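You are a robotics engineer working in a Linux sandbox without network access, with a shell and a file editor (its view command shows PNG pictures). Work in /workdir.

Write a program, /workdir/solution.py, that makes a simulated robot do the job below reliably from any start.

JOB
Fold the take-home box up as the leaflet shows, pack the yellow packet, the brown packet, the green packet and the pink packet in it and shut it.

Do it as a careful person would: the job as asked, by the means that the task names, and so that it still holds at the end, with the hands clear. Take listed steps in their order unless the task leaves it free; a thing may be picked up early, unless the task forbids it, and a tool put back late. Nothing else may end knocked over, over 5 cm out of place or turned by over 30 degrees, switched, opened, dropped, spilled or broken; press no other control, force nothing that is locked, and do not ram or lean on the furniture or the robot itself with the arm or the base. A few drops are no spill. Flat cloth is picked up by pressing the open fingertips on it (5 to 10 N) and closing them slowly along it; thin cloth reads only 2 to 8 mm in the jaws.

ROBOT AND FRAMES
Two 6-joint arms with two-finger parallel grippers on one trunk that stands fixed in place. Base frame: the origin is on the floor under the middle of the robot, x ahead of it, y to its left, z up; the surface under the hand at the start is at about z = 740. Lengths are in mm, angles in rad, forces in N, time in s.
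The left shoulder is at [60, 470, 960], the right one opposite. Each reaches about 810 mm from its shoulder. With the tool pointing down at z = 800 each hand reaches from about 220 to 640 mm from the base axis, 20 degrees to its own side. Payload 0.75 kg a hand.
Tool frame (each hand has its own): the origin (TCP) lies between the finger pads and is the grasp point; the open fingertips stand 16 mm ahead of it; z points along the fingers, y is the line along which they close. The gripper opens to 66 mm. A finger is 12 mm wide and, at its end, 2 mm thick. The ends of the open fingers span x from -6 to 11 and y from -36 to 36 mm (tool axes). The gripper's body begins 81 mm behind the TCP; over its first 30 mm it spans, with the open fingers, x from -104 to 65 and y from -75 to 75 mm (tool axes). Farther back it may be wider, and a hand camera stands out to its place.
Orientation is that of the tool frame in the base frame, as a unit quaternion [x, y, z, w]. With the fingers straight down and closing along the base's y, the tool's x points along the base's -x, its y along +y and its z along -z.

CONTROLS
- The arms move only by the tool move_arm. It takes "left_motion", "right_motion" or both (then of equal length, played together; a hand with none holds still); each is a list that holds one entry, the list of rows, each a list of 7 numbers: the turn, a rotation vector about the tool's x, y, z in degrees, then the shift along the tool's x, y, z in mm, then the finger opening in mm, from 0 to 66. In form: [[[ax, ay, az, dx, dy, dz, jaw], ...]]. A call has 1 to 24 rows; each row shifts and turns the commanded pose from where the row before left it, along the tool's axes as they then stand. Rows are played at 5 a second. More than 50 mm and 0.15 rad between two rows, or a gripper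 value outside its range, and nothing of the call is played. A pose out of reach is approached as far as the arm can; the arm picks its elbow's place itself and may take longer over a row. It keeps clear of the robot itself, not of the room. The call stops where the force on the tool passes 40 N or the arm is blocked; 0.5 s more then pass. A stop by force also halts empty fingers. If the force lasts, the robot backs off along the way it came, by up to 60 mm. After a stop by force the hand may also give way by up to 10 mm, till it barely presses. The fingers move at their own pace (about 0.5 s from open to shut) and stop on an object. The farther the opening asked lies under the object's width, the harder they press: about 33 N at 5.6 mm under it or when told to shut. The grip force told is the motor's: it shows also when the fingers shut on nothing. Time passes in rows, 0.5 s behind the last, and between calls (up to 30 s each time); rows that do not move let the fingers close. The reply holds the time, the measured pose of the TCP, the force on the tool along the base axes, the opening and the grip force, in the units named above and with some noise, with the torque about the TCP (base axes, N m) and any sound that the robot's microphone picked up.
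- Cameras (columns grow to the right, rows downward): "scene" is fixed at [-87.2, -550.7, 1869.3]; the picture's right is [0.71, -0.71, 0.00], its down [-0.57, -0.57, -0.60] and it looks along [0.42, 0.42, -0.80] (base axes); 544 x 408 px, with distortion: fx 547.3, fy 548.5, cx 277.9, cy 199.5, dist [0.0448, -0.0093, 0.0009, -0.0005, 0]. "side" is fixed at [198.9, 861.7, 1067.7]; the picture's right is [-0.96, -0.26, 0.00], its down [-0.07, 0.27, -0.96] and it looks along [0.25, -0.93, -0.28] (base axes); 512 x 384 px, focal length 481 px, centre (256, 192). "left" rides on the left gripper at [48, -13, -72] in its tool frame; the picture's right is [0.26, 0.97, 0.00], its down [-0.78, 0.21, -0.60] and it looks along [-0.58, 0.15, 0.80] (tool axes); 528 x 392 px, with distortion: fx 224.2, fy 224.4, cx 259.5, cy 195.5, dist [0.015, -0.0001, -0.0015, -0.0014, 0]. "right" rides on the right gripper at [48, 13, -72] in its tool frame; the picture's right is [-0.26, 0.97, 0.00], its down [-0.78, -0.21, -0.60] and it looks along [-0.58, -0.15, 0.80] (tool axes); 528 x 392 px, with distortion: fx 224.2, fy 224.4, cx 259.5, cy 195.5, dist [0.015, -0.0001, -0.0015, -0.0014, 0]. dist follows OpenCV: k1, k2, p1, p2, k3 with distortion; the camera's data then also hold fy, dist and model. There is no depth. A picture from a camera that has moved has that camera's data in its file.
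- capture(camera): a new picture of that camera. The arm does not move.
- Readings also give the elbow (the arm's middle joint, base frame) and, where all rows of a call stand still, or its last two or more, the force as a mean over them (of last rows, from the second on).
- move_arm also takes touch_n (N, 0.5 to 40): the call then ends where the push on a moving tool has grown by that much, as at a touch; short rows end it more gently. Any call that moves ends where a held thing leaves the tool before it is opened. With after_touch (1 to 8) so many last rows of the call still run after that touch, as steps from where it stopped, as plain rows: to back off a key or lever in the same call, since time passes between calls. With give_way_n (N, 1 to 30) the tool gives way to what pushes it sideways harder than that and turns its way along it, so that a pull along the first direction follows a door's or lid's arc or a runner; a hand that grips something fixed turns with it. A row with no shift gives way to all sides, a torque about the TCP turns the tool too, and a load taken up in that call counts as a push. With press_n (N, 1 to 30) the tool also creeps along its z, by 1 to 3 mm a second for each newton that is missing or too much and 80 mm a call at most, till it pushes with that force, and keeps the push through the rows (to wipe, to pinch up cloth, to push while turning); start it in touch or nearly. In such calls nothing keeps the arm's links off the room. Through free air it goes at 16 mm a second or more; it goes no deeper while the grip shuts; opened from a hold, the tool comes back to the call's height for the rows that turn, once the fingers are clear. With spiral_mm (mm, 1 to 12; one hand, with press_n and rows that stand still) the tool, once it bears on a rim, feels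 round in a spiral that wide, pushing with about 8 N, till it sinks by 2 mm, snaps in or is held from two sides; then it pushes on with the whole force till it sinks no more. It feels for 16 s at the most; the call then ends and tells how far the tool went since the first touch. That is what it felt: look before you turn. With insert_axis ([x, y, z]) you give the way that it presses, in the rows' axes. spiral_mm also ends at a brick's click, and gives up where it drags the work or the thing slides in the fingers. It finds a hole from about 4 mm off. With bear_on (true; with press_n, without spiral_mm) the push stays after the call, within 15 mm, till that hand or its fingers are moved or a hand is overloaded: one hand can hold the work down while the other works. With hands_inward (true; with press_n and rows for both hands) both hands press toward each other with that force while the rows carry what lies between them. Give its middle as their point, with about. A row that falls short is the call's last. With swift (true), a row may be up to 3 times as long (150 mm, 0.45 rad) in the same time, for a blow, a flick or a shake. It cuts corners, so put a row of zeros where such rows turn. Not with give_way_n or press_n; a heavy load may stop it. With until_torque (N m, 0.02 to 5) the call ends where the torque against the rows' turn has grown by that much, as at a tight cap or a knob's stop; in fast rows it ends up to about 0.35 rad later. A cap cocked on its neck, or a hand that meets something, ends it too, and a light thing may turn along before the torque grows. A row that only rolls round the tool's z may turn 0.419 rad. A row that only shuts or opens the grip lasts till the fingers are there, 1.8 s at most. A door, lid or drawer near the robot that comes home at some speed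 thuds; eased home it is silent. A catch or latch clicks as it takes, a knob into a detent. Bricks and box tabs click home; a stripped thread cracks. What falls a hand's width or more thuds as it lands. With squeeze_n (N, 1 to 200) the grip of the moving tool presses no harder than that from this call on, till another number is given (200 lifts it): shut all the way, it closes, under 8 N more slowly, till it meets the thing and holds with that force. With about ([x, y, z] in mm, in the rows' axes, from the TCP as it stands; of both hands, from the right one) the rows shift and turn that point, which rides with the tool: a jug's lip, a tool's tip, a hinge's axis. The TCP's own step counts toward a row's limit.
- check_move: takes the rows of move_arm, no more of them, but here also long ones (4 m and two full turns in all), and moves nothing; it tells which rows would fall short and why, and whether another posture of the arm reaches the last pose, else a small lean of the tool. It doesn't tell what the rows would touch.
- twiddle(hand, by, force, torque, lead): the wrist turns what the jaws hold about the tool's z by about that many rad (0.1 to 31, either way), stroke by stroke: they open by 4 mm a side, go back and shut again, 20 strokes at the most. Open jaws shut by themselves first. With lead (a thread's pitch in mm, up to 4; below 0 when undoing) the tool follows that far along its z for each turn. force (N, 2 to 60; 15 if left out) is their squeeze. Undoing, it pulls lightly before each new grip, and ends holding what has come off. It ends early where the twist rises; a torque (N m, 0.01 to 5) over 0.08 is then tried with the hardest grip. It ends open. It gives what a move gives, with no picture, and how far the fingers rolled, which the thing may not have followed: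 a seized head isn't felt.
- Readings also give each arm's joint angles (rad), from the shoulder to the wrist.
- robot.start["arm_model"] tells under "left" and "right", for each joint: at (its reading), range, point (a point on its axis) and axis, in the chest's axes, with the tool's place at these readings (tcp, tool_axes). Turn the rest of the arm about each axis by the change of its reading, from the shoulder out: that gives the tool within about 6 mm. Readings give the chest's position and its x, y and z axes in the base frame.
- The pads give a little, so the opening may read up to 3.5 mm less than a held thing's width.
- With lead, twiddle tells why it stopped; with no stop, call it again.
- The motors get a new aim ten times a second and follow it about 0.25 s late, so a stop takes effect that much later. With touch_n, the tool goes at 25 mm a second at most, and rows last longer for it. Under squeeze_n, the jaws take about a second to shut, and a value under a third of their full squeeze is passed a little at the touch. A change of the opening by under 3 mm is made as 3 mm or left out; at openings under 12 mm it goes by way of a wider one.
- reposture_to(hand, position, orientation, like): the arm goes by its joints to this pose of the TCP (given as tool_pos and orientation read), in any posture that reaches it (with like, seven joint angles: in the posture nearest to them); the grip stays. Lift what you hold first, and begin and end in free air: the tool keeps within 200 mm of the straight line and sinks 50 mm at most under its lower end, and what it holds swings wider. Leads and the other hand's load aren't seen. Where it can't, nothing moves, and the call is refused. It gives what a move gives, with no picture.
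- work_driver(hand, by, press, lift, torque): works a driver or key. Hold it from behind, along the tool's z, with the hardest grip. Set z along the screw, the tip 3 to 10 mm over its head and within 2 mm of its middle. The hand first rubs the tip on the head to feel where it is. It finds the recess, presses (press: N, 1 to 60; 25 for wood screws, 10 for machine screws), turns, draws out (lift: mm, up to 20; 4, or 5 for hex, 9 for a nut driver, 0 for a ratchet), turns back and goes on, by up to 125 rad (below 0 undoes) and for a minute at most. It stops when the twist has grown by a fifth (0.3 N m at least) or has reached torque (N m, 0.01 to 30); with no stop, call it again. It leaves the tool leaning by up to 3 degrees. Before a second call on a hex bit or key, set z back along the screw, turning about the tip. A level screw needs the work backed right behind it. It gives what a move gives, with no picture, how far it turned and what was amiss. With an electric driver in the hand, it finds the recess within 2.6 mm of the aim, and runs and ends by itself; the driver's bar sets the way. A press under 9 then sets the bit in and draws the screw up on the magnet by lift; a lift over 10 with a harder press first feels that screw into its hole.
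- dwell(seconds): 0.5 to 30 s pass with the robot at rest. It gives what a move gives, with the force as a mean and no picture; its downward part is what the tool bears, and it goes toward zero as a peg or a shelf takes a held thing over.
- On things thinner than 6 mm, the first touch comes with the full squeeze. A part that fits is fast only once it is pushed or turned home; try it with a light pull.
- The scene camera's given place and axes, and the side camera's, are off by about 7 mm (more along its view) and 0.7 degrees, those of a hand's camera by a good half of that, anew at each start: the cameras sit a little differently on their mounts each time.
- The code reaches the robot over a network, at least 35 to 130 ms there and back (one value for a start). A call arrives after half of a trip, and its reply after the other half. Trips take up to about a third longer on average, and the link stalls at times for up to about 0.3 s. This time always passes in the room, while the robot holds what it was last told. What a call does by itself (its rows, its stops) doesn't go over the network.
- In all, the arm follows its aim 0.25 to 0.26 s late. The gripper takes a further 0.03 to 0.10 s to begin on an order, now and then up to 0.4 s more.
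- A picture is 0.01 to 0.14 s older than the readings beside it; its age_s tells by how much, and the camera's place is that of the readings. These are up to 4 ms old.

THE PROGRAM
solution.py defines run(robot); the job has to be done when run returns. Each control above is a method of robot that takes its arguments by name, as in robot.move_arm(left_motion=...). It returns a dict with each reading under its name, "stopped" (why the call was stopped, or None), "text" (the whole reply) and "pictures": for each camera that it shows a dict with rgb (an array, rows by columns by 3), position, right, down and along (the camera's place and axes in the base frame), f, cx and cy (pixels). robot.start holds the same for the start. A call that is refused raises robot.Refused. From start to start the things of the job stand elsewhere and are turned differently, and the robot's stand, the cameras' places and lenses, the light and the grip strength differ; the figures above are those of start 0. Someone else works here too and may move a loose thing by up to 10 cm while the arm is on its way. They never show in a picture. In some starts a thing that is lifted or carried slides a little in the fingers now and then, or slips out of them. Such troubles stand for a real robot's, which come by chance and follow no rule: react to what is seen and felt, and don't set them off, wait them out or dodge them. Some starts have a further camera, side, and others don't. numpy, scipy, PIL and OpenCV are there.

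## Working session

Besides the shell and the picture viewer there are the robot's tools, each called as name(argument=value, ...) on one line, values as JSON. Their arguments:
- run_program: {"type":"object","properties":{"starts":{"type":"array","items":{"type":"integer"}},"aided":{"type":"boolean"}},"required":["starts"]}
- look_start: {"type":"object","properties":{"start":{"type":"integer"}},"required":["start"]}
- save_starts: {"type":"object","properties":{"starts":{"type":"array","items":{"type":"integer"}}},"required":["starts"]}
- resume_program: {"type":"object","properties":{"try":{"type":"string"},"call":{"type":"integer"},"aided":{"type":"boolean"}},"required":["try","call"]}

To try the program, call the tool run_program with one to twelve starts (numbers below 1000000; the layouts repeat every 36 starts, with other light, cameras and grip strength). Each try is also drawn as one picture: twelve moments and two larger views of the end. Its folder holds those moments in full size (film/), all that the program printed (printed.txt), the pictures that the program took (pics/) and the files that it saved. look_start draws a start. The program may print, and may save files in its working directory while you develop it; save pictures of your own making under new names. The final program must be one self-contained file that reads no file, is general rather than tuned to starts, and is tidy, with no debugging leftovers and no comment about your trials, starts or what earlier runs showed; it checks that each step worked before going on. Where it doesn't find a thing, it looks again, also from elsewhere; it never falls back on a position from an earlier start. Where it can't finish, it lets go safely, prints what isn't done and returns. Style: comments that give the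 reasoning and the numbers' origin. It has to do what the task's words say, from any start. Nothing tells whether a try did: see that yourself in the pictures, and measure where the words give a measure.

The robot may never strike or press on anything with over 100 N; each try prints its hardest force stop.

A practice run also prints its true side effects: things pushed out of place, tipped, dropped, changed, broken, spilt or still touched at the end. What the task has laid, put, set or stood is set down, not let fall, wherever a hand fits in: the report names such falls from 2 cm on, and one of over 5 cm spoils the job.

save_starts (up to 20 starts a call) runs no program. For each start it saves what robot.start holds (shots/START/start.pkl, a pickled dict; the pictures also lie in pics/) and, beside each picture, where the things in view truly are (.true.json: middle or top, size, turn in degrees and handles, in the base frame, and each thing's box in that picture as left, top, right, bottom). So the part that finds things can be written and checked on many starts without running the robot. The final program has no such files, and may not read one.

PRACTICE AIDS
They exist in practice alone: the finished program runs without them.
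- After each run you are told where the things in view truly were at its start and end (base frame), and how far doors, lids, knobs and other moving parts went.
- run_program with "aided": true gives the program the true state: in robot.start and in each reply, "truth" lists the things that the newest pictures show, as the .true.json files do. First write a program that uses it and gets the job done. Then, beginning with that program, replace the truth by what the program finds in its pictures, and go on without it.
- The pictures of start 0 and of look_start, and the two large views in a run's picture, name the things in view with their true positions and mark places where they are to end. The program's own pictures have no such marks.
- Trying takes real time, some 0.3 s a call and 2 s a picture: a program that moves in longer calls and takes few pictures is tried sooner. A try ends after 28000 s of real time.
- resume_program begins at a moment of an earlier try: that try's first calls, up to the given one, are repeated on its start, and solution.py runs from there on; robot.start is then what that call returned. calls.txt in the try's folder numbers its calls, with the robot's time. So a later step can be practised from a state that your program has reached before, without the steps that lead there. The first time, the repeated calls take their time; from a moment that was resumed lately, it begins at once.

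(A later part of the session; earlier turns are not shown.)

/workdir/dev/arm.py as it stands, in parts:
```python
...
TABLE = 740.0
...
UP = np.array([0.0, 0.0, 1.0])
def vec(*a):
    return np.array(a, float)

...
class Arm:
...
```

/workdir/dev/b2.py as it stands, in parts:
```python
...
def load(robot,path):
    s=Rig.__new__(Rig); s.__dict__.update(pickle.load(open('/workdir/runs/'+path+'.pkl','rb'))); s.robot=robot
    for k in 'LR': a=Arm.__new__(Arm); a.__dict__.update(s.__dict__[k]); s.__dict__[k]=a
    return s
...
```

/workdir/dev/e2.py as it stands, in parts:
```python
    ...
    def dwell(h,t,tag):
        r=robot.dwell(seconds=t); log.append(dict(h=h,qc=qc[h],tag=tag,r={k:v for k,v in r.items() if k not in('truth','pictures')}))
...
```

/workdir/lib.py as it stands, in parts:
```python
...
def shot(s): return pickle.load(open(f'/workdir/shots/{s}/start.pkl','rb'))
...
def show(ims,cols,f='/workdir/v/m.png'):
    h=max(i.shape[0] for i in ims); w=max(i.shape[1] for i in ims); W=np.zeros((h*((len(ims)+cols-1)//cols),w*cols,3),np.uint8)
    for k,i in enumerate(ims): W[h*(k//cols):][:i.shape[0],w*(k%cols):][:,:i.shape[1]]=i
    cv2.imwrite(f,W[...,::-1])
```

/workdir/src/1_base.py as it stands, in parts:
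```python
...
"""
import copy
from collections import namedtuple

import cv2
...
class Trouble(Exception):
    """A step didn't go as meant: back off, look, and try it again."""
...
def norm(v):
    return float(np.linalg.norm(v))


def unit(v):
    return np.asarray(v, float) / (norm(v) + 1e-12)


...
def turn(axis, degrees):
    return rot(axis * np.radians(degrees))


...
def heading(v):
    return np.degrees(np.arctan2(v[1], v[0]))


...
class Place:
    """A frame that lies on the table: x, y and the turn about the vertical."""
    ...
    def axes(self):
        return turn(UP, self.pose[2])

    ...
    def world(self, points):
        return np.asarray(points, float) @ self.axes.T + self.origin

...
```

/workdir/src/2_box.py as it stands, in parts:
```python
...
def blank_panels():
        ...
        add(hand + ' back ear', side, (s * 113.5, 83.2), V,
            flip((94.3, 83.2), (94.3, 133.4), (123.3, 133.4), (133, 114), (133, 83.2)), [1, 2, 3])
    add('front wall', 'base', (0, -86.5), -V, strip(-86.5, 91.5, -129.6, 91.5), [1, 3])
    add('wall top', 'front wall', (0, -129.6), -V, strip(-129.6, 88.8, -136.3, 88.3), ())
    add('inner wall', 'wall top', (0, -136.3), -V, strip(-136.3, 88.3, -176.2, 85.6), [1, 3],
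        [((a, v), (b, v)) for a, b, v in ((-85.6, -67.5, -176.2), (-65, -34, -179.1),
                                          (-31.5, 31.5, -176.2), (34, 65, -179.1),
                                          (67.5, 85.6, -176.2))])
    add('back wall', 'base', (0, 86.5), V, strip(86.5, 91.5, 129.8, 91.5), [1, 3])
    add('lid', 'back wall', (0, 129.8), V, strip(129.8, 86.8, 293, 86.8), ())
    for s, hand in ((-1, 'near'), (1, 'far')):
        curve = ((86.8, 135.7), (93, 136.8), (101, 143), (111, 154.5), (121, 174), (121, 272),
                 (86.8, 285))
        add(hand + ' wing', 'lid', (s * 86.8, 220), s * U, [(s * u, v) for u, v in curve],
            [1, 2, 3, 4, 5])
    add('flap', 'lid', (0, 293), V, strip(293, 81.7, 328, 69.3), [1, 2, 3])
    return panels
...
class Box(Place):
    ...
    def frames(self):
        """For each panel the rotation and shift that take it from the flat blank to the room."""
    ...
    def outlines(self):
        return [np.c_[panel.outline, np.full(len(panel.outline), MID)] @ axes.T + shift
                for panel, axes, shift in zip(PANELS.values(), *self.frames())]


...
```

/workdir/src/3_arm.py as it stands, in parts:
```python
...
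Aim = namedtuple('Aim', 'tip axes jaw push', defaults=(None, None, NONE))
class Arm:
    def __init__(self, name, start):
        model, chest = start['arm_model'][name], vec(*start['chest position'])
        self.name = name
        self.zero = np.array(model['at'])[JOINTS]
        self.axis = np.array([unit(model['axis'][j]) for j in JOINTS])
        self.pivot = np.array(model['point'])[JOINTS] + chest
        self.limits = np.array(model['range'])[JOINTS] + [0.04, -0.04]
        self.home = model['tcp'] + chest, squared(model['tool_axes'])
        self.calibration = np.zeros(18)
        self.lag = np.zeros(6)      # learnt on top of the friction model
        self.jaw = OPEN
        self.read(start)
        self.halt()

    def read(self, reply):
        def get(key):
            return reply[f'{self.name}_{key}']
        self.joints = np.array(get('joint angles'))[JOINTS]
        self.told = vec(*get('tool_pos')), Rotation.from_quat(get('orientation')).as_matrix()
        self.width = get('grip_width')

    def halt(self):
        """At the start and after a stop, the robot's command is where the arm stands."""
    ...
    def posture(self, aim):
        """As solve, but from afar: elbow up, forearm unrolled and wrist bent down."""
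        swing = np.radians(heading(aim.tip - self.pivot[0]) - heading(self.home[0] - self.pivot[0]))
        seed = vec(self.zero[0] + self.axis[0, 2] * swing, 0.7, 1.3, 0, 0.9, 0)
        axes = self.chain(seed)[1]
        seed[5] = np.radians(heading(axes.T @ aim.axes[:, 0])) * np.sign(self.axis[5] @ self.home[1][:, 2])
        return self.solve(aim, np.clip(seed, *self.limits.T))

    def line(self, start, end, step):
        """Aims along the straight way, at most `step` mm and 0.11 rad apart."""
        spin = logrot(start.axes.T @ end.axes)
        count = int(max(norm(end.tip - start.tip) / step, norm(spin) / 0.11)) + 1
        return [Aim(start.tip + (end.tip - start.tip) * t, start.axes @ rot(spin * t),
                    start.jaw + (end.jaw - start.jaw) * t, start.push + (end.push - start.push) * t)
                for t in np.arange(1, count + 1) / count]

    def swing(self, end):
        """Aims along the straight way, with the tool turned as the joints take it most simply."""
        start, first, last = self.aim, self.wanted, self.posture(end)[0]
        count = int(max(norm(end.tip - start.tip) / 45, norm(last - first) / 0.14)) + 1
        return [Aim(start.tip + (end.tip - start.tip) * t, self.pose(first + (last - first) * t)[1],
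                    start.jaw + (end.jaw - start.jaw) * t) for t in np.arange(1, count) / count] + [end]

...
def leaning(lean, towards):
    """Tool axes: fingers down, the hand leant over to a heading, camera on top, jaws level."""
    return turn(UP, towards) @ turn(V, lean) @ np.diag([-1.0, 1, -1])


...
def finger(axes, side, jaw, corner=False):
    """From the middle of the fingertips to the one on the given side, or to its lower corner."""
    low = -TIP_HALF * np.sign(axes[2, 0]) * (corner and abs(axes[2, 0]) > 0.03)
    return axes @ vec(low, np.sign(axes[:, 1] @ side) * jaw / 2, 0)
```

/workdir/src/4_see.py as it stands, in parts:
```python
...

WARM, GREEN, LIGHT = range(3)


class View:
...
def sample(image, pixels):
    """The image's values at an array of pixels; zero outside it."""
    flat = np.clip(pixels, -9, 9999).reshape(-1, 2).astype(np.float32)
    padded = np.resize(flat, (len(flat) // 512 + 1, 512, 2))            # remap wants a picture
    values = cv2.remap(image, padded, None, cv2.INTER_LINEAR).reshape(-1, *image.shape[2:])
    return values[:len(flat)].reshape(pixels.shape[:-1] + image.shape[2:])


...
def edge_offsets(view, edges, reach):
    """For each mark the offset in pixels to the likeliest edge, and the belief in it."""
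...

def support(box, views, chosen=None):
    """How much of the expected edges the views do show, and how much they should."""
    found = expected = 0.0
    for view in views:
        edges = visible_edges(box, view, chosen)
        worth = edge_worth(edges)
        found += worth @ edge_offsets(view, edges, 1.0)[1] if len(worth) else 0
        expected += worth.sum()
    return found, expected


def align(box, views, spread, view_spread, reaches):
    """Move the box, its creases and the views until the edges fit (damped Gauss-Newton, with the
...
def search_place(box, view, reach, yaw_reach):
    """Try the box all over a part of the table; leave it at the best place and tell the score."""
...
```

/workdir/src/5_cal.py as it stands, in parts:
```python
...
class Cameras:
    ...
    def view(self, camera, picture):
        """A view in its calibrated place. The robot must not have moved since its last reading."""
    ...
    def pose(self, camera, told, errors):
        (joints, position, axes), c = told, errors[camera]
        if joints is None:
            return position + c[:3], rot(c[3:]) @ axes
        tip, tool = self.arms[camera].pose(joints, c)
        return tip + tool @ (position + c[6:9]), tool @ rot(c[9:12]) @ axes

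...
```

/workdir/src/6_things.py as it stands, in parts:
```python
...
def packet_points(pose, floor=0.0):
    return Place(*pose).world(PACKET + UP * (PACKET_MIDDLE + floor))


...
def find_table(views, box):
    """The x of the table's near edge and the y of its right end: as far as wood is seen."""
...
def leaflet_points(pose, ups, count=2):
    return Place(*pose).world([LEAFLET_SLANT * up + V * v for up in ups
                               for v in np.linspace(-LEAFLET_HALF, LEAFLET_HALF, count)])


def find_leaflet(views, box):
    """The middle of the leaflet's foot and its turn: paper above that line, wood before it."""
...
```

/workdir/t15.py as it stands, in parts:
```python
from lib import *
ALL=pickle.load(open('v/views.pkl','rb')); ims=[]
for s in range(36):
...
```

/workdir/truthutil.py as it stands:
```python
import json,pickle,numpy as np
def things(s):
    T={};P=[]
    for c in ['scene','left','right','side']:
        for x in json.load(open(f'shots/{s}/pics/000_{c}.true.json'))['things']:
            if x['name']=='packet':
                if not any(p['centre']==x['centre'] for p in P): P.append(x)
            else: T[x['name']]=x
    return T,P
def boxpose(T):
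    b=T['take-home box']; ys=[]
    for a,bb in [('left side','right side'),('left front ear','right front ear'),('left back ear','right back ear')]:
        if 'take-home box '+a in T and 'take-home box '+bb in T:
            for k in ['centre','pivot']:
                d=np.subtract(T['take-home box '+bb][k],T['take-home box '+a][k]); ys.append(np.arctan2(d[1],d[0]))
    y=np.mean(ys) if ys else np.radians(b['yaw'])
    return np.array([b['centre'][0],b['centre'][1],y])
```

View /workdir/v/m.png

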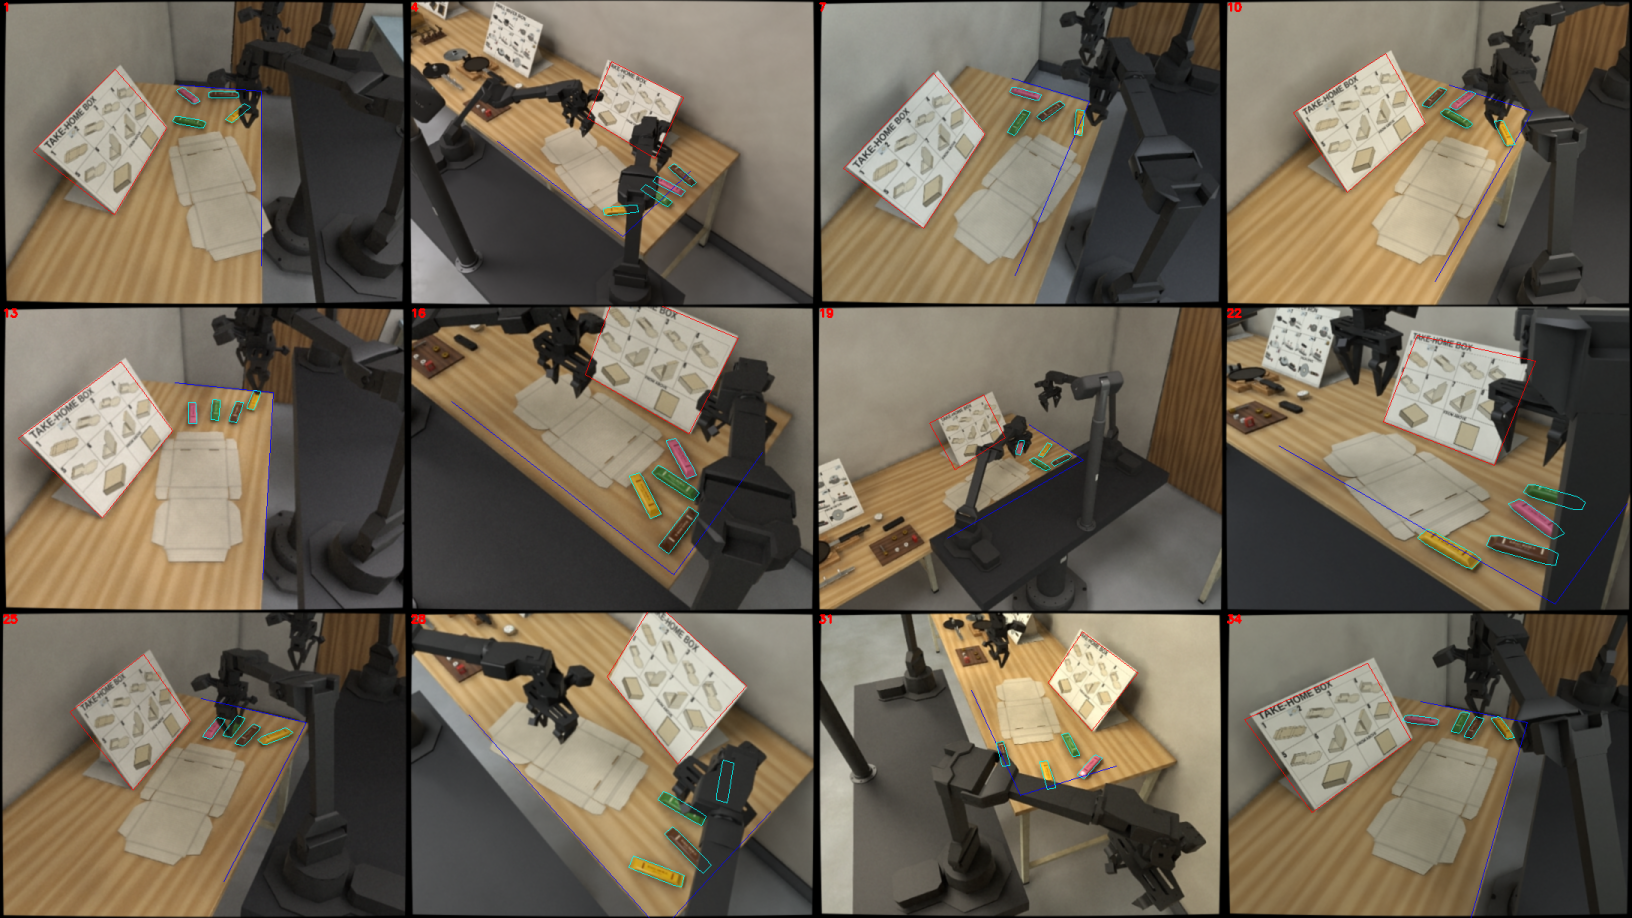

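```bash
cd /workdir; cat >> src/4_see.py <<'E'


def scan_angle(box, views, name, low, high):
    """Try a crease at all angles of a range, and leave it at the one that the views bear out."""
    own = CARRIES[NAMES.index(name)] & np.array([not n.endswith('ear') or n == name for n in NAMES])
    guess = box[name]

    def score(angle):
        box[name] = angle
        found, expected = support(box, views, own, 1.5)
        return found - 0.35 * expected - 0.01 * abs(angle - guess)

    # Steps that move the panel's far edge by about 2.5 mm.
    reach = sum(PANELS[n].length for n in np.array(NAMES)[own] if not n.endswith('wing') or n == name)
    box[name] = max(np.arange(low, high + 1, np.degrees(2.5 / reach)), key=score)


def track(box, views, scans=()):
    """Fit the box's place and angles to calibrated views. Returns how well they bear it out."""
    spread = np.r_[12, 12, 3, np.where(box.angles[1:] == 0, 1e-9, 3)]
    loose = [3 + NAMES.index(scan[0]) - 1 for scan in scans]
    spread[loose] = 15
    flat = spread < 1e-6
    align(box, views, spread, VIEW_SPREAD, (12, 8, 5, 3))
    for scan in scans:
        scan_angle(box, views, *scan)
    spread[loose] = 5
    align(box, views, spread, VIEW_SPREAD, (4, 3, 2, 2))
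    box.angles[1:][flat[3:]] = 0
    found, expected = support(box, views)
    return found / max(expected, 60)
E
python3 - <<'E'
p='/workdir/src/4_see.py'; s=open(p).read()
s=s.replace("def support(box, views, chosen=None):","def support(box, views, chosen=None, reach=1.0):").replace("edge_offsets(view, edges, 1.0)[1] if len(worth) else 0","edge_offsets(view, edges, reach)[1]")
s=s.replace("WARM, GREEN, LIGHT = range(3)\n","WARM, GREEN, LIGHT = range(3)\nVIEW_SPREAD = (0.7, 0.002)          # mm and rad by which a calibrated view may still be off\n")
s=s.replace("    padded = np.resize(flat, (len(flat) // 512 + 1, 512, 2))            # remap wants a picture\n","    padded = np.resize(flat, (len(flat) // 512 + 1, 512, 2))            # remap wants a picture\n")
open(p,'w').write(s)
E
cat > src/7_rig.py <<'E'


# ------------------------------------------------------------------------ moving and looking

ROOM = Place(0, 0, 0)
CAMERA = vec(44.5, 0, -88)          # a hand's camera, from the middle of the fingertips
FREE_SIGHT = unit([-0.28, 0, 1])    # the middle of the part of its picture that the fingers leave


def viewing(axes, x, y, distance):
    """The aim from which a hand's camera sees a point of the table clear of its open fingers."""
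    return Aim(vec(x, y, 0) - axes @ (FREE_SIGHT * distance + CAMERA), axes, OPEN)


class Rig:
    """Both arms and the cameras. Aims are in the box's frame unless another one is given."""

    def __init__(self, robot):
        self.robot = robot
        self.left, self.right = Arm('left', robot.start), Arm('right', robot.start)
        self.cameras = Cameras({'left': self.left, 'right': self.right})
        self.box = None
        self.views = []
        self.clicks = 0
        self.holds = {}

    def note(self, reply):
        self.left.read(reply)
        self.right.read(reply)
        self.clicks += sum(line.count('click') for line in reply['text'].splitlines() if 'heard' in line)

    def play(self, paths, still=1, learn=False, **options):
        """Lead each arm along its path of aims (in the room), both in step."""
        groups = {arm: arm.rows(path) for arm, path in paths.items()}
        rows = {arm: [] for arm in paths}
        for k in range(max(map(len, groups.values())) + still):
            due = {arm: group[k] if k < len(group) else [] for arm, group in groups.items()}
            for arm, new in due.items():
                rows[arm] += new
                pause = [0] * 6 + rows[arm][-1][6:]
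                rows[arm] += [pause] * (max(1, *map(len, due.values())) - len(new))
        for first in range(0, len(rows[arm]), 24):
            reply = self.robot.move_arm(**options, **{
                f'{arm.name}_motion': [np.array(own[first:first + 24]).tolist()] for arm, own in rows.items()})
            self.note(reply)
            if reply['stopped']:
                for arm in paths:
                    arm.halt()
                raise Trouble(reply['stopped'])
        for arm in paths if learn else ():
            arm.learn()

    def to_room(self, aim, last, frame=None):
        """An aim in the room's terms; what it leaves open stays as in the last one."""
        frame = frame or self.box
        return Aim(frame.world(aim.tip), last.axes if aim.axes is None else frame.axes @ aim.axes,
                   last.jaw if aim.jaw is None else aim.jaw, frame.axes @ aim.push)

    def path(self, arm, *aims, step=40.0, frame=None):
        path = [arm.aim]
        for aim in aims:
            aim = aim if isinstance(aim, Aim) else Aim(aim)
            path += arm.line(path[-1], self.to_room(aim, path[-1], frame), step)
        return path[1:]

    def go(self, arm, *aims, step=40.0, frame=None, **options):
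        """Move in straight lines through aims or mere points, by at most `step` mm a row."""
        self.play({arm: self.path(arm, *aims, step=step, frame=frame)}, **options)

    def fly(self, aims, frame=None):
        """Bring hands to their aims through free air, turning them as suits the joints."""
        self.play({arm: arm.swing(self.to_room(aim, arm.aim, frame)) for arm, aim in aims.items()},
                  learn=True)

    def wait(self, seconds):
        self.note(self.robot.dwell(seconds=seconds))

    def tip(self, arm):
        return self.box.local(arm.pose()[0])

    def raised(self, arm, height):
        """The path straight up to a height above the table, without any push."""
        here = arm.aim._replace(push=NONE)
        top = here._replace(tip=vec(*here.tip[:2], max(here.tip[2], TABLE + height)))
        return [here] + arm.line(here, top, 30)

    def rise(self, arm, height):
        arm.holding = False
        self.holds.pop(arm, None)
        if arm.aim.tip[2] < TABLE + height - 1:
            self.play({arm: self.raised(arm, height)}, still=0)

    def hold(self, arm, u, v, axes, force, jaw=0.0):
        """Pin the card to the table with the lower corner of the fingertips."""
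        if arm.holding and self.holds.get(arm) == (u, v, force):
            return
        spot = vec(u, v, CARD) - finger(axes, V, 0, corner=True)
        self.rise(arm, 25 if norm(self.tip(arm) - spot) < 60 else 90)
        self.fly({arm: Aim(spot + UP * np.clip(self.tip(arm)[2], 25, 90), axes, jaw)})
        self.go(arm, spot + UP * 12, step=25, learn=True)
        self.go(arm, spot, Aim(spot, push=-UP * force), step=6)
        arm.holding = True
        self.holds[arm] = u, v, force

    def braced(self, arm, sideways, steps=1):
        """A path on which a hand that holds the box leans against the other hand's push."""
        end = vec(*(self.box.axes @ sideways)[:2], arm.aim.push[2])
        return [arm.aim._replace(push=arm.aim.push + (end - arm.aim.push) * (k + 1) / steps)
                for k in range(steps)]

    def capture(self, *cameras):
        pictures = [self.robot.capture(camera=camera)['pictures'][camera] for camera in cameras]
        return [self.cameras.view(*each) for each in zip(cameras, pictures)]

    def look(self, *scans, cameras=('left', 'right', 'scene')):
        """Update the box from new pictures. Scans name creases, with the range they may be in."""
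        self.views = self.capture(*cameras)
        fits = []
        # If the box isn't near its last place, it has been moved: search for it in each view.
        for searched in [None] + self.views:
            box, views = copy.deepcopy(self.box), [copy.copy(view) for view in self.views]
            if searched:
                search_place(box, searched, 117, 24)
            fits.append((track(box, views, scans), box))
            if fits[-1][0] > 0.55:
                break
        quality, box = max(fits, key=lambda fit: fit[0])
        if quality < 0.35:
            raise Trouble("the box doesn't show clearly")
        self.box = box
E
cat > src/8_plan.py <<'E'


# ---------------------------------------------------------------------------- planning grasps

GRASP_OPENING = 54.0
# The hand behind the fingers, from the robot's description and its pictures: for the finger
# rail, the camera and the bulky camera mount, the middle and half sizes in the tool's axes,
# counted from the fingertips.
HAND_BLOCKS = np.array([[(0, 0, -110), (24, 75, 14)], [(48, 0, -92), (17, 29, 18)],
                        [(-64, 0, -138), (44, 23, 23)]])
HAND_CORNERS = (HAND_BLOCKS[:, None, 0] + HAND_BLOCKS[:, None, 1] * np.array(
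    [(x, y, z) for x in (-1, 1) for y in (-1, 1) for z in (-1, 1)])).reshape(-1, 3)


def hand_gap(aim, points):
    """About how far the hand stays from the nearest of the points (in the room)."""
    local = (points - aim.tip) @ aim.axes
    x, out, up = local[:, 0], abs(local[:, 1]) - aim.jaw / 2, -local[:, 2]
    fingers = np.max([-up, up - 97, -6 - 0.4 * up - x, x - 5 - 0.25 * up, -out, out - 1.5 - 0.42 * up], axis=0)
    blocks = (abs(local[:, None] - HAND_BLOCKS[:, 0]) - HAND_BLOCKS[:, 1]).max(-1)
    table = (HAND_CORNERS @ aim.axes.T + aim.tip)[:, 2].min() - TABLE
    return min(fingers.min(), blocks.min(), table)


def packet_surface(pose):
    return Place(*pose).world([(x, y, z) for x in range(-68, 69, 8) for y, z in
                               ((-15, 10), (-14, 20), (-7, 24), (7, 24), (14, 20), (15, 10))])


def box_rims(box):
    turns, shifts = box.frames()
    points = np.einsum('mij,mj->mi', turns[MARK_PANEL], MARK_AT) + shifts[MARK_PANEL]
    return points[points[:, 2] > TABLE + 8]


# How a packet is taken: the hand's lean along it, the jaws' skew to it (shutting turns the packet
# square), and how far from its middle, towards the hand. The plainest grasps come first.
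Grasp = namedtuple('Grasp', 'lean skew offset')
GRASPS = sorted((Grasp(lean, skew, offset) for lean in (10, 20, 30, 38) for skew in (0, -12, 12, -24, 24)
                 for offset in (0, 25)), key=lambda g: g.lean / 4 + abs(g.skew) + 1.5 * g.offset)


def grasp_aim(pose, end, grasp, jaw, floor=0.0):
    """The aim (in the room) at a packet, with the hand leaning to the one or the other end."""
    place = Place(*pose[:2], pose[2] + end)
    return Aim(place.world(vec(grasp.offset, 0, floor + PACKET_MIDDLE + 1)),
               leaning(grasp.lean, place.pose[2] + grasp.skew), jaw)


def can_reach(arm, aim, obstacles, room):
    """Whether the hand can come down to the aim, with some play left in its joints."""
    if min(hand_gap(aim._replace(tip=aim.tip + UP * h), obstacles) for h in (0, 15, 40, 80)) < room:
        return False
    joints, miss = arm.posture(aim)
    return miss < 1 and joints[1] < arm.limits[1, 1] - 0.02 and joints[4] > 0.12 and abs(joints[5]) < 2.95


def plan_grasp(arm, source, obstacles, target=None, target_obstacles=None, floor=0.0):
    """The aims at which to take a packet and, with the same grip on it, to set it down."""
    for room in (8, 3, 0):
        for grasp in GRASPS:
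            if floor and grasp.offset:      # off its middle a packet may droop: not into the box
                continue
            for end in (0, 180):
                take = grasp_aim(source, end, grasp, GRASP_OPENING)
                if not can_reach(arm, take, obstacles, room):
                    continue
                if target is None:
                    return take, None
                puts = [grasp_aim(target, e, grasp._replace(skew=0), 37.0, floor) for e in (0, 180)]
                # Leaning back towards the arm's own side is the easier posture.
                for put in sorted(puts, key=lambda aim: -aim.axes[:, 2] @ unit(aim.tip - arm.pivot[0])):
                    if can_reach(arm, put, target_obstacles, min(room, 2)):
                        return take, put
    return None


class Plan:
    """The free room on the table, as a map of distances from what is in the way."""
    CELL = 4.0
    CORNER = vec(150, -520)

    def __init__(self, shapes):
        free = np.ones((200, 200), np.uint8)
        for shape in shapes:
            cells = (np.asarray(shape)[:, :2] - self.CORNER) / self.CELL
            cv2.fillConvexPoly(free, cv2.convexHull(np.int32(np.round(cells))), 0)
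        self.distance = cv2.distanceTransform(free, cv2.DIST_L2, 5) * self.CELL

    def room(self, poses):
        """For packets at these poses, the gap to the nearest thing."""
        poses = np.atleast_2d(poses)
        yaw = np.radians(poses[:, 2])
        spine = poses[:, None, :2] + np.linspace(-58, 58, 7)[:, None] * np.c_[np.cos(yaw), np.sin(yaw)][:, None]
        return sample(self.distance, (spine - self.CORNER) / self.CELL).min(1) - 17


def rectangle(place, u0, u1, v0, v1):
    return place.world([(u, v, 0) for u in (u0, u1) for v in (v0, v1)])


def work_space(start, goal):
    """What has to be free of packets: the blank's way to its goal, and room for the hands there."""
    way = [Box(*(start + (goal - start) * t)).outlines() for t in np.linspace(0, 1, 6)]
    swept = [np.vstack(pair) for a, b in zip(way, way[1:]) for pair in zip(a, b)]
    return swept + [rectangle(Place(*goal), -158, 158, -135, 340), rectangle(Place(*goal), -25, 25, -200, 0)]


def parking_places(shapes, others, table, leaflet, source, shoulder):
    """Poses in which a packet lies on the table and out of the way, the handiest first."""
    near, end = table
    fixed = Plan(shapes + [rectangle(ROOM, 0, near + 4, -600, 600), rectangle(ROOM, 0, 1000, -600, end + 4),
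                           rectangle(Place(*leaflet), -15, 400, -LEAFLET_HALF - 15, LEAFLET_HALF + 15)])
    poses = np.array([(x, y, yaw) for x in range(220, 700, 12) for y in range(-430, 100, 12)
                      for yaw in range(0, 180, 15)], float)
    room, beside = fixed.room(poses), Plan([packet_points(pose) for pose in others]).room(poses)
    reach = np.linalg.norm(poses[:, :2] - shoulder[:2], axis=1)
    cost = (3 * np.maximum(12 - room, 0) + 3 * np.maximum(28 - beside, 0) + 0.3 * np.maximum(reach - 590, 0)
            + 0.03 * np.linalg.norm(poses[:, :2] - source[:2], axis=1))
    good = np.flatnonzero((room > 2) & (beside > 14) & (reach < 700))
    return poses[good[np.argsort(cost[good])]]
E
cat > t16.py <<'E'
from lib import *
ALL=pickle.load(open('v/views.pkl','rb')); ims=[]
TB={0:(205,-375),3:(205,-325),4:(205,-425),6:(305,-325),7:(255,-325),10:(305,-325),15:(255,-275),16:(205,-375),17:(255,-275),22:(255,-375),27:(255,-275),31:(305,-275),32:(205,-240),35:(305,-375)}
for s in range(36):
    st=shot(s); T,P=things(s); tb=boxpose(T); tb[2]=np.degrees(tb[2]); b=Box(*tb); W=ALL[s]; t=time.time(); R=Arm('right',st)
    table=TB.get(s) or find_table(W,b); lf=find_leaflet(W,b); Q=[vec(*p['centre'][:2],p['yaw']) for p in P]; Q0=list(Q); goal=vec(377,0,0); ws=work_space(tb,goal); out=str(s)
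    fb=Box(378,-70,0)
    for n in NAMES[1:]: fb[n]=88
    fb['back wall']=40; fb['lid']=5; fb['flap']=58
    L=leaflet_points(lf,range(0,300,15),30); obs=lambda k:np.vstack([L]+[packet_surface(q) for j,q in enumerate(Q) if j!=k])
    for k in sorted(range(len(Q)),key=lambda k:Q[k][1]):
        if Plan(ws).room(Q[k])[0]>0 and plan_grasp(R,Q[k],np.vstack([obs(k),box_rims(fb)])): continue
        pl=parking_places(ws,[q for j,q in enumerate(Q) if j!=k],table,lf,Q[k],R.pivot[0])
        if not plan_grasp(R,Q[k],obs(k)): out+=' UNREACH%s'%Q[k]; continue
        for i,p in enumerate(pl[:200:4]):
            if plan_grasp(R,Q[k],obs(k),p,np.vstack([obs(k),box_rims(fb)])): Q[k]=p; out+=' park%d/%d'%(i,len(pl)); break
        else: out+=' NOPLACE'
    for k in range(len(Q)):
        g=plan_grasp(R,Q[k],np.vstack([obs(k),box_rims(fb)]),vec(378+57,-65,90),np.vstack([L,box_rims(fb)]),3.); out+=' %s'%('%.0f'%np.degrees(np.arccos(-g[0].axes[2,2])) if g else 'X')
    print(out,'%.1fs'%(time.time()-t))
    im=np.full((210,270,3),255,np.uint8); px=lambda X:np.int32(np.c_[(550-np.array(X)[:,1])/4,(880-np.array(X)[:,0])/4+0])
    for o in b.outlines(): cv2.polylines(im,[px(o)],True,(190,190,190))
    for o in Box(*goal).outlines(): cv2.polylines(im,[px(o)],True,(0,0,0))
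    for q in Q0: cv2.polylines(im,[cv2.convexHull(px(packet_points(q)))],True,(255,150,150))
    for q in Q: cv2.polylines(im,[cv2.convexHull(px(packet_points(q)))],True,(0,150,0))
    cv2.polylines(im,[px(L[[0,29,-1,-30]])],True,(255,0,0)); cv2.polylines(im,[px([(table[0],550),table,(880,table[1])])],False,(0,0,255)); cv2.putText(im,str(s),(3,14),0,.5,(255,0,0),2); ims.append(im[:185])
show(ims,6)
E
python3 t16.py
```

```text
0 park0/500 10 10 10 10 0.3s
1 park1/118 park0/3 X 10 10 X 7.8s
2 park0/57 NOPLACE NOPLACE 10 10 10 10 0.4s
3 park0/755 park0/421 10 10 10 10 0.3s
4 park0/1671 10 X 10 10 0.8s
5 park0/533 10 10 10 X 1.1s
6 UNREACH[ 661. -213.  104.] park0/317 park0/457 park0/40 10 10 X 10 5.3s
7 park0/514 park0/210 10 10 X 10 1.1s
8 park0/1727 park0/1347 10 10 10 10 0.3s
9 park0/1049 park0/879 10 X 10 10 1.8s
10 UNREACH[ 709. -204.  -95.] park0/345 park0/126 10 X 10 10 4.0s
11 park0/1063 park0/973 10 X 10 10 1.0s
12 park0/453 park0/216 park0/202 10 10 10 X 1.2s
13 park0/1153 park0/1005 park0/886 park0/730 10 10 10 10 0.5s
14 park0/303 park0/375 10 10 10 10 0.3s
15 park0/68 park0/44 park0/109 10 10 X 10 2.6s
16 park0/927 park0/526 10 10 10 10 0.2s
17 park0/34 UNREACH[ 646. -153.  106.] park0/1 10 10 X X 7.3s
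18 park0/490 10 10 10 10 0.2s
19 park0/1062 10 10 10 10 0.2s
20 park0/890 10 10 10 10 0.2s
21 park0/726 park0/477 park0/482 10 10 10 10 0.5s
22 park0/736 park0/401 10 10 10 10 0.2s
23 park0/71 park0/160 park0/8 X 10 10 X 1.8s
24 park0/472 UNREACH[ 676. -177.   91.] park0/606 park0/74 10 10 10 X 6.1s
25 park0/430 park0/443 park6/79 park0/25 10 X 10 X 30.1s
26 park0/637 park0/631 park0/529 10 10 10 10 0.5s
27 park0/409 park0/299 park2/10 X 10 10 X 8.2s
28 park0/663 10 10 10 X 1.3s
29 UNREACH[ 706. -198.   88.] park0/674 10 X 10 10 4.3s
30 park0/321 park0/269 park0/51 10 10 X X 1.8s
31 park0/51 park0/19 10 X X 10 2.0s
32 park0/210 park10/54 park0/3 10 X X X 49.8s
33 park0/644 park0/921 park0/489 10 10 X 10 1.8s
34 10 10 10 10 0.3s
35 park0/611 10 10 10 10 0.3s
```

View /workdir/v/m.png

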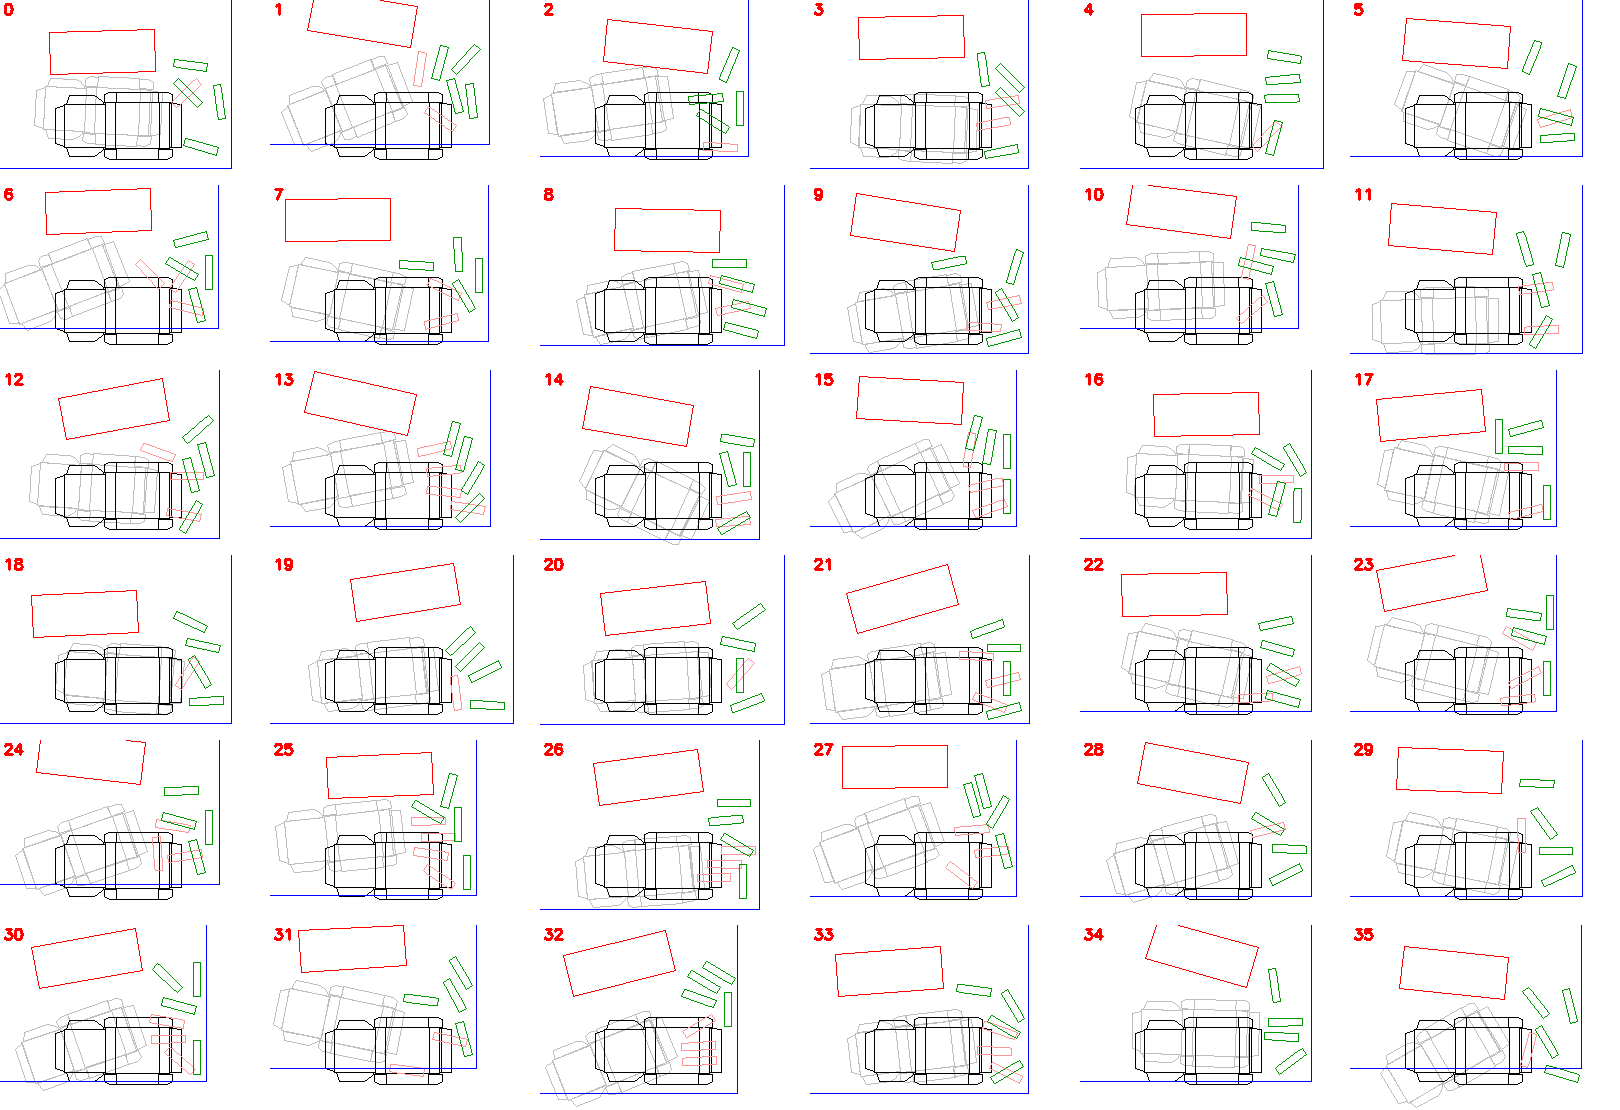

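```bash
cd /workdir; python3 - <<'E'
p='/workdir/src/8_plan.py'; s=open(p).read()
a=s.index("# How a packet is taken"); b=s.index("class Plan:")
s=s[:a]+'''# How a packet is taken: the hand's lean along it, the jaws' skew to it and their tilt about it
# (shutting turns the packet square), and how far from its middle, towards the hand.
Grasp = namedtuple('Grasp', 'lean skew tilt offset')
GRASPS = sorted((Grasp(*each) for each in itertools.product(
    (10, 20, 30, 38, 45), (0, -12, 12, -24, 24, -34, 34), (0, -14, 14), (0, 24))),
    key=lambda g: g.lean / 4 + abs(g.skew) + 2 * abs(g.tilt) + 1.5 * g.offset)


def grasp_aim(pose, end, grasp, jaw, floor=0.0):
    """The aim (in the room) at a packet, with the hand leaning to the one or the other end."""
    place = Place(*pose[:2], pose[2] + end)
    return Aim(place.world(vec(grasp.offset, 0, floor + PACKET_MIDDLE + 1)),
               place.axes @ turn(U, grasp.tilt) @ leaning(grasp.lean, grasp.skew), jaw)


def descent_gap(aim, obstacles):
    near = obstacles[np.linalg.norm(obstacles - aim.tip, axis=1) < 280]
    return min(hand_gap(aim._replace(tip=aim.tip + UP * h), near) for h in (0, 15, 40, 80))


def can_reach(arm, aim):
    """Whether the arm gets to the aim with some play left in its joints."""
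    wrist = aim.tip - 216 * aim.axes[:, 2]
    if norm((wrist - arm.pivot[0])[:2]) > 600:      # beyond this the shoulder is at its stop
        return False
    joints, miss = arm.posture(aim)
    return miss < 1 and joints[4] > 0.12 and abs(joints[5]) < 2.95


def ways_to_take(arm, pose, obstacles, plain=False):
    """For each lean the plainest grasp that leaves room for the fingers; roomy ones come first."""
    best = {}
    for grasp, end in itertools.product(GRASPS, (0, 180)):
        have = best.get(grasp.lean, (-1.0,))[0]
        if have >= 8 or plain and (grasp.offset or grasp.tilt or abs(grasp.skew) > 24 or grasp.lean > 38):
            continue
        aim = grasp_aim(pose, end, grasp, GRASP_OPENING + abs(grasp.skew) / 3)
        gap = min(descent_gap(aim, obstacles), 8)
        if (gap >= 8 or gap > have + 2) and can_reach(arm, aim):
            best[grasp.lean] = gap, grasp, aim
    return [way[1:] for way in sorted(best.values(), key=lambda way: (-(way[0] // 4), GRASPS.index(way[1])))]


def way_to_put(arm, grasp, pose, obstacles, floor=0.0):
    """The aim at which a packet that is held so is set down, or None."""
    aims = [grasp_aim(pose, end, grasp._replace(skew=0, tilt=0), 37.0, floor) for end in (0, 180)]
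    # Leaning back towards the arm's own side is the easier posture.
    for aim in sorted(aims, key=lambda aim: -aim.axes[:, 2] @ (aim.tip - arm.pivot[0])):
        if descent_gap(aim, obstacles) > 1 and can_reach(arm, aim):
            return aim
    return None


'''+s[b:]
s=s.replace("    return min(fingers.min(), blocks.min(), table)","    return min(fingers.min(initial=table), blocks.min(initial=table))")
s=s.replace('''    def room(self, poses):
        """For packets at these poses, the gap to the nearest thing."""''','''    def room(self, poses, half=58.0):
        """For packets at these poses, the gap between so much of their length and anything else."""''').replace("np.linspace(-58, 58, 7)","np.linspace(-half, half, 7)")
a=s.index("def parking_places")
s=s[:a]+'''def parking_places(shapes, others, table, leaflet, source, shoulder):
    """Poses in which a packet lies on the table and out of the way, the handiest first."""
    near, end = table
    fixed = Plan(shapes + [rectangle(ROOM, 0, near + 2, -600, 600), rectangle(ROOM, 0, 1000, -600, end + 2),
                           rectangle(Place(*leaflet), -10, 400, -LEAFLET_HALF - 10, LEAFLET_HALF + 10)])
    packets = Plan([packet_points(pose) for pose in others])
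    their_fingers = Plan([rectangle(Place(*pose), -14, 14, -30, 30) for pose in others])
    poses = np.array(list(itertools.product(range(220, 700, 10), range(-430, 100, 8), range(0, 180, 15))), float)
    # Each gap should be roomy, and has to be above nothing.
    gaps = np.array([fixed.room(poses), packets.room(poses) - 3, packets.room(poses, 12) - 15,
                     their_fingers.room(poses)])
    # The hand reaches farther where it can lean back along the packet.
    out = poses[:, :2] - shoulder[:2]
    spare = 560 + 115 * np.cos(np.radians(heading(out.T) - poses[:, 2])) ** 2 - np.linalg.norm(out, axis=1)
    cost = (np.maximum(12 - gaps, 0).sum(0) + 0.1 * np.maximum(40 - spare, 0)
            + 0.01 * np.linalg.norm(poses[:, :2] - source[:2], axis=1))
    good = np.flatnonzero((gaps > 0).all(0) & (spare > 0))
    return poses[good[np.argsort(cost[good])]]
'''
open(p,'w').write(s)
p='/workdir/src/1_base.py'; s=open(p).read()
s=s.replace("import copy\n","import copy\nimport itertools\n"); open(p,'w').write(s)
p='/workdir/src/3_arm.py'; s=open(p).read()
s=s.replace("+ [0.04, -0.04]","+ [0.03, -0.03]"); open(p,'w').write(s)
p='/workdir/t16.py'; s=open(p).read()
a=s.index("    for k in sorted("); b=s.index("    print(out")
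s=s[:a]+'''    slot=vec(378+57,-65,90); OB=np.vstack([L,box_rims(fb)])
    def park(k,ws,ob):
        pl=parking_places(ws,[q for j,q in enumerate(Q) if j!=k],table,lf,Q[k],R.pivot[0]); T=ways_to_take(R,Q[k],ob)
        if not T: return ' UNREACH%s'%Q[k]
        for i,p in enumerate(pl[:120:3]):
            for g,a in T:
                if way_to_put(R,g,p,np.vstack([obs(k),OB])): Q[k]=p; return ' park%d/%d%s'%(i,len(pl),tuple(g) if g!=(10,0,0,0) else '')
        return ' NOPLACE'
    for k in sorted(range(len(Q)),key=lambda k:Q[k][1]):
        if Plan(ws).room(Q[k])[0]>0: continue
        out+=park(k,ws,obs(k))
    def direct(k): return [g for g,a in ways_to_take(R,Q[k],np.vstack([obs(k),OB]),True) if way_to_put(R,g,slot,OB,3.)]
    Q1=list(Q)
    for k in range(len(Q)):
        if not direct(k): out+=' ['+park(k,[rectangle(fb,-125,125,-115,300)],np.vstack([obs(k),OB]))+']'
        g=direct(k); out+=' %s'%(g[0].lean if g else 'X')
    Q=Q1
'''+s[b:]
s=s.replace("35:(305,-375)","35:(205,-375)")
open(p,'w').write(s)
E
python3 t16.py
```

```text
0 park0/1094 10 10 10 10 0.5s
1 park1/125 park0/14(38, 12, 0, 0) 10 10 10 [ park0/230(30, 0, 0, 0)] 10 1.1s
2 park0/210 park0/7 park0/3 10 10 10 10 1.0s
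3 park0/1435 park0/785 10 10 10 10 0.6s
4 park0/3408 10 10 10 10 0.5s
5 park0/1111 10 10 10 [ park0/1265(38, 0, 0, 0)] 10 0.8s
6 park0/661 park0/886 park0/118(10, -12, 0, 0) 10 10 [ park0/263(30, -34, 0, 0)] 10 10 1.0s
7 park0/1146 park0/419 10 10 [ park0/534(30, 0, 0, 0)] 10 10 0.9s
8 park0/3205 park0/2812 10 10 10 10 0.6s
9 park0/1141 park0/733 10 [ park0/733(38, -24, 0, 0)] 10 10 10 0.8s
10 park0/823 park0/347 10 [ park0/110(30, -24, 14, 0)] 10 10 10 0.7s
11 park0/2230 park0/2150 10 [ park1/1615(20, 0, 0, 0)] 10 10 10 0.6s
12 park0/1193 park0/633 park0/286 10 10 10 [ park0/495(20, 12, 0, 0)] 10 0.7s
13 park0/1625 park0/1247 park0/920 park1/323(38, 0, 0, 0) 10 10 10 10 0.6s
14 park0/270 park0/434 10 10 10 10 0.4s
15 park0/181 park0/64 park0/5(38, 0, 0, 0) 10 10 [ park0/58(30, -12, 0, 0)] X 10 0.6s
16 park0/1434(20, 0, 0, 0) park0/1192 10 10 10 10 0.4s
17 park0/125 park0/19 10 10 10 [ park0/99(38, -34, 0, 0)] X 0.5s
18 park0/923 10 10 10 10 0.3s
19 park0/1766 10 10 10 10 0.3s
20 park0/2032 10 10 10 10 0.3s
21 park0/1287 park0/736 park0/695 10 10 10 10 0.5s
22 park0/976 park0/201 10 10 10 10 0.4s
23 park0/223 park0/244 park0/41 10 10 10 [ park0/57(30, -12, 0, 0)] X 0.6s
24 park0/1020 park0/1014 park0/447 10 10 10 [ park0/243(30, -34, 0, 0)] 10 0.9s
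25 park0/624 park0/619 park0/136(30, 0, 0, 0) park0/5(20, 0, 0, 0) 10 10 10 [ park0/97(20, 0, 0, 0)] X 1.3s
26 park0/649 park0/502(10, 0, -14, 0) park0/277 10 10 10 10 0.9s
27 park0/713 park0/394 park0/94 10 10 10 [ park0/145(30, 0, 0, 0)] X 0.9s
28 park0/1491 10 10 10 [ park0/1221(30, 0, 0, 0)] 10 0.5s
29 park0/1133 10 [ park0/1271(45, -34, 0, 0)] 10 10 10 0.6s
30 park0/559 park0/415 park0/136 10 10 10 [ park0/30(30, 0, 0, 24)] X 0.8s
31 park0/153 park0/35(30, 0, 0, 0) 10 [ park0/42(30, 0, 0, 0)] X [ park0/212(38, 0, 0, 0)] 10 10 0.7s
32 park0/277 park0/90(38, 0, 0, 0) park0/11 10 10 [ park0/113(38, 0, 0, 0)] X [ park0/259(20, 0, 0, 0)] 10 0.8s
33 park0/1104 park0/1590 park0/766 10 10 [ park0/597(38, -12, 0, 0)] X 10 0.7s
34 10 10 10 10 0.2s
35 park0/1126 10 10 10 10 0.3s
```

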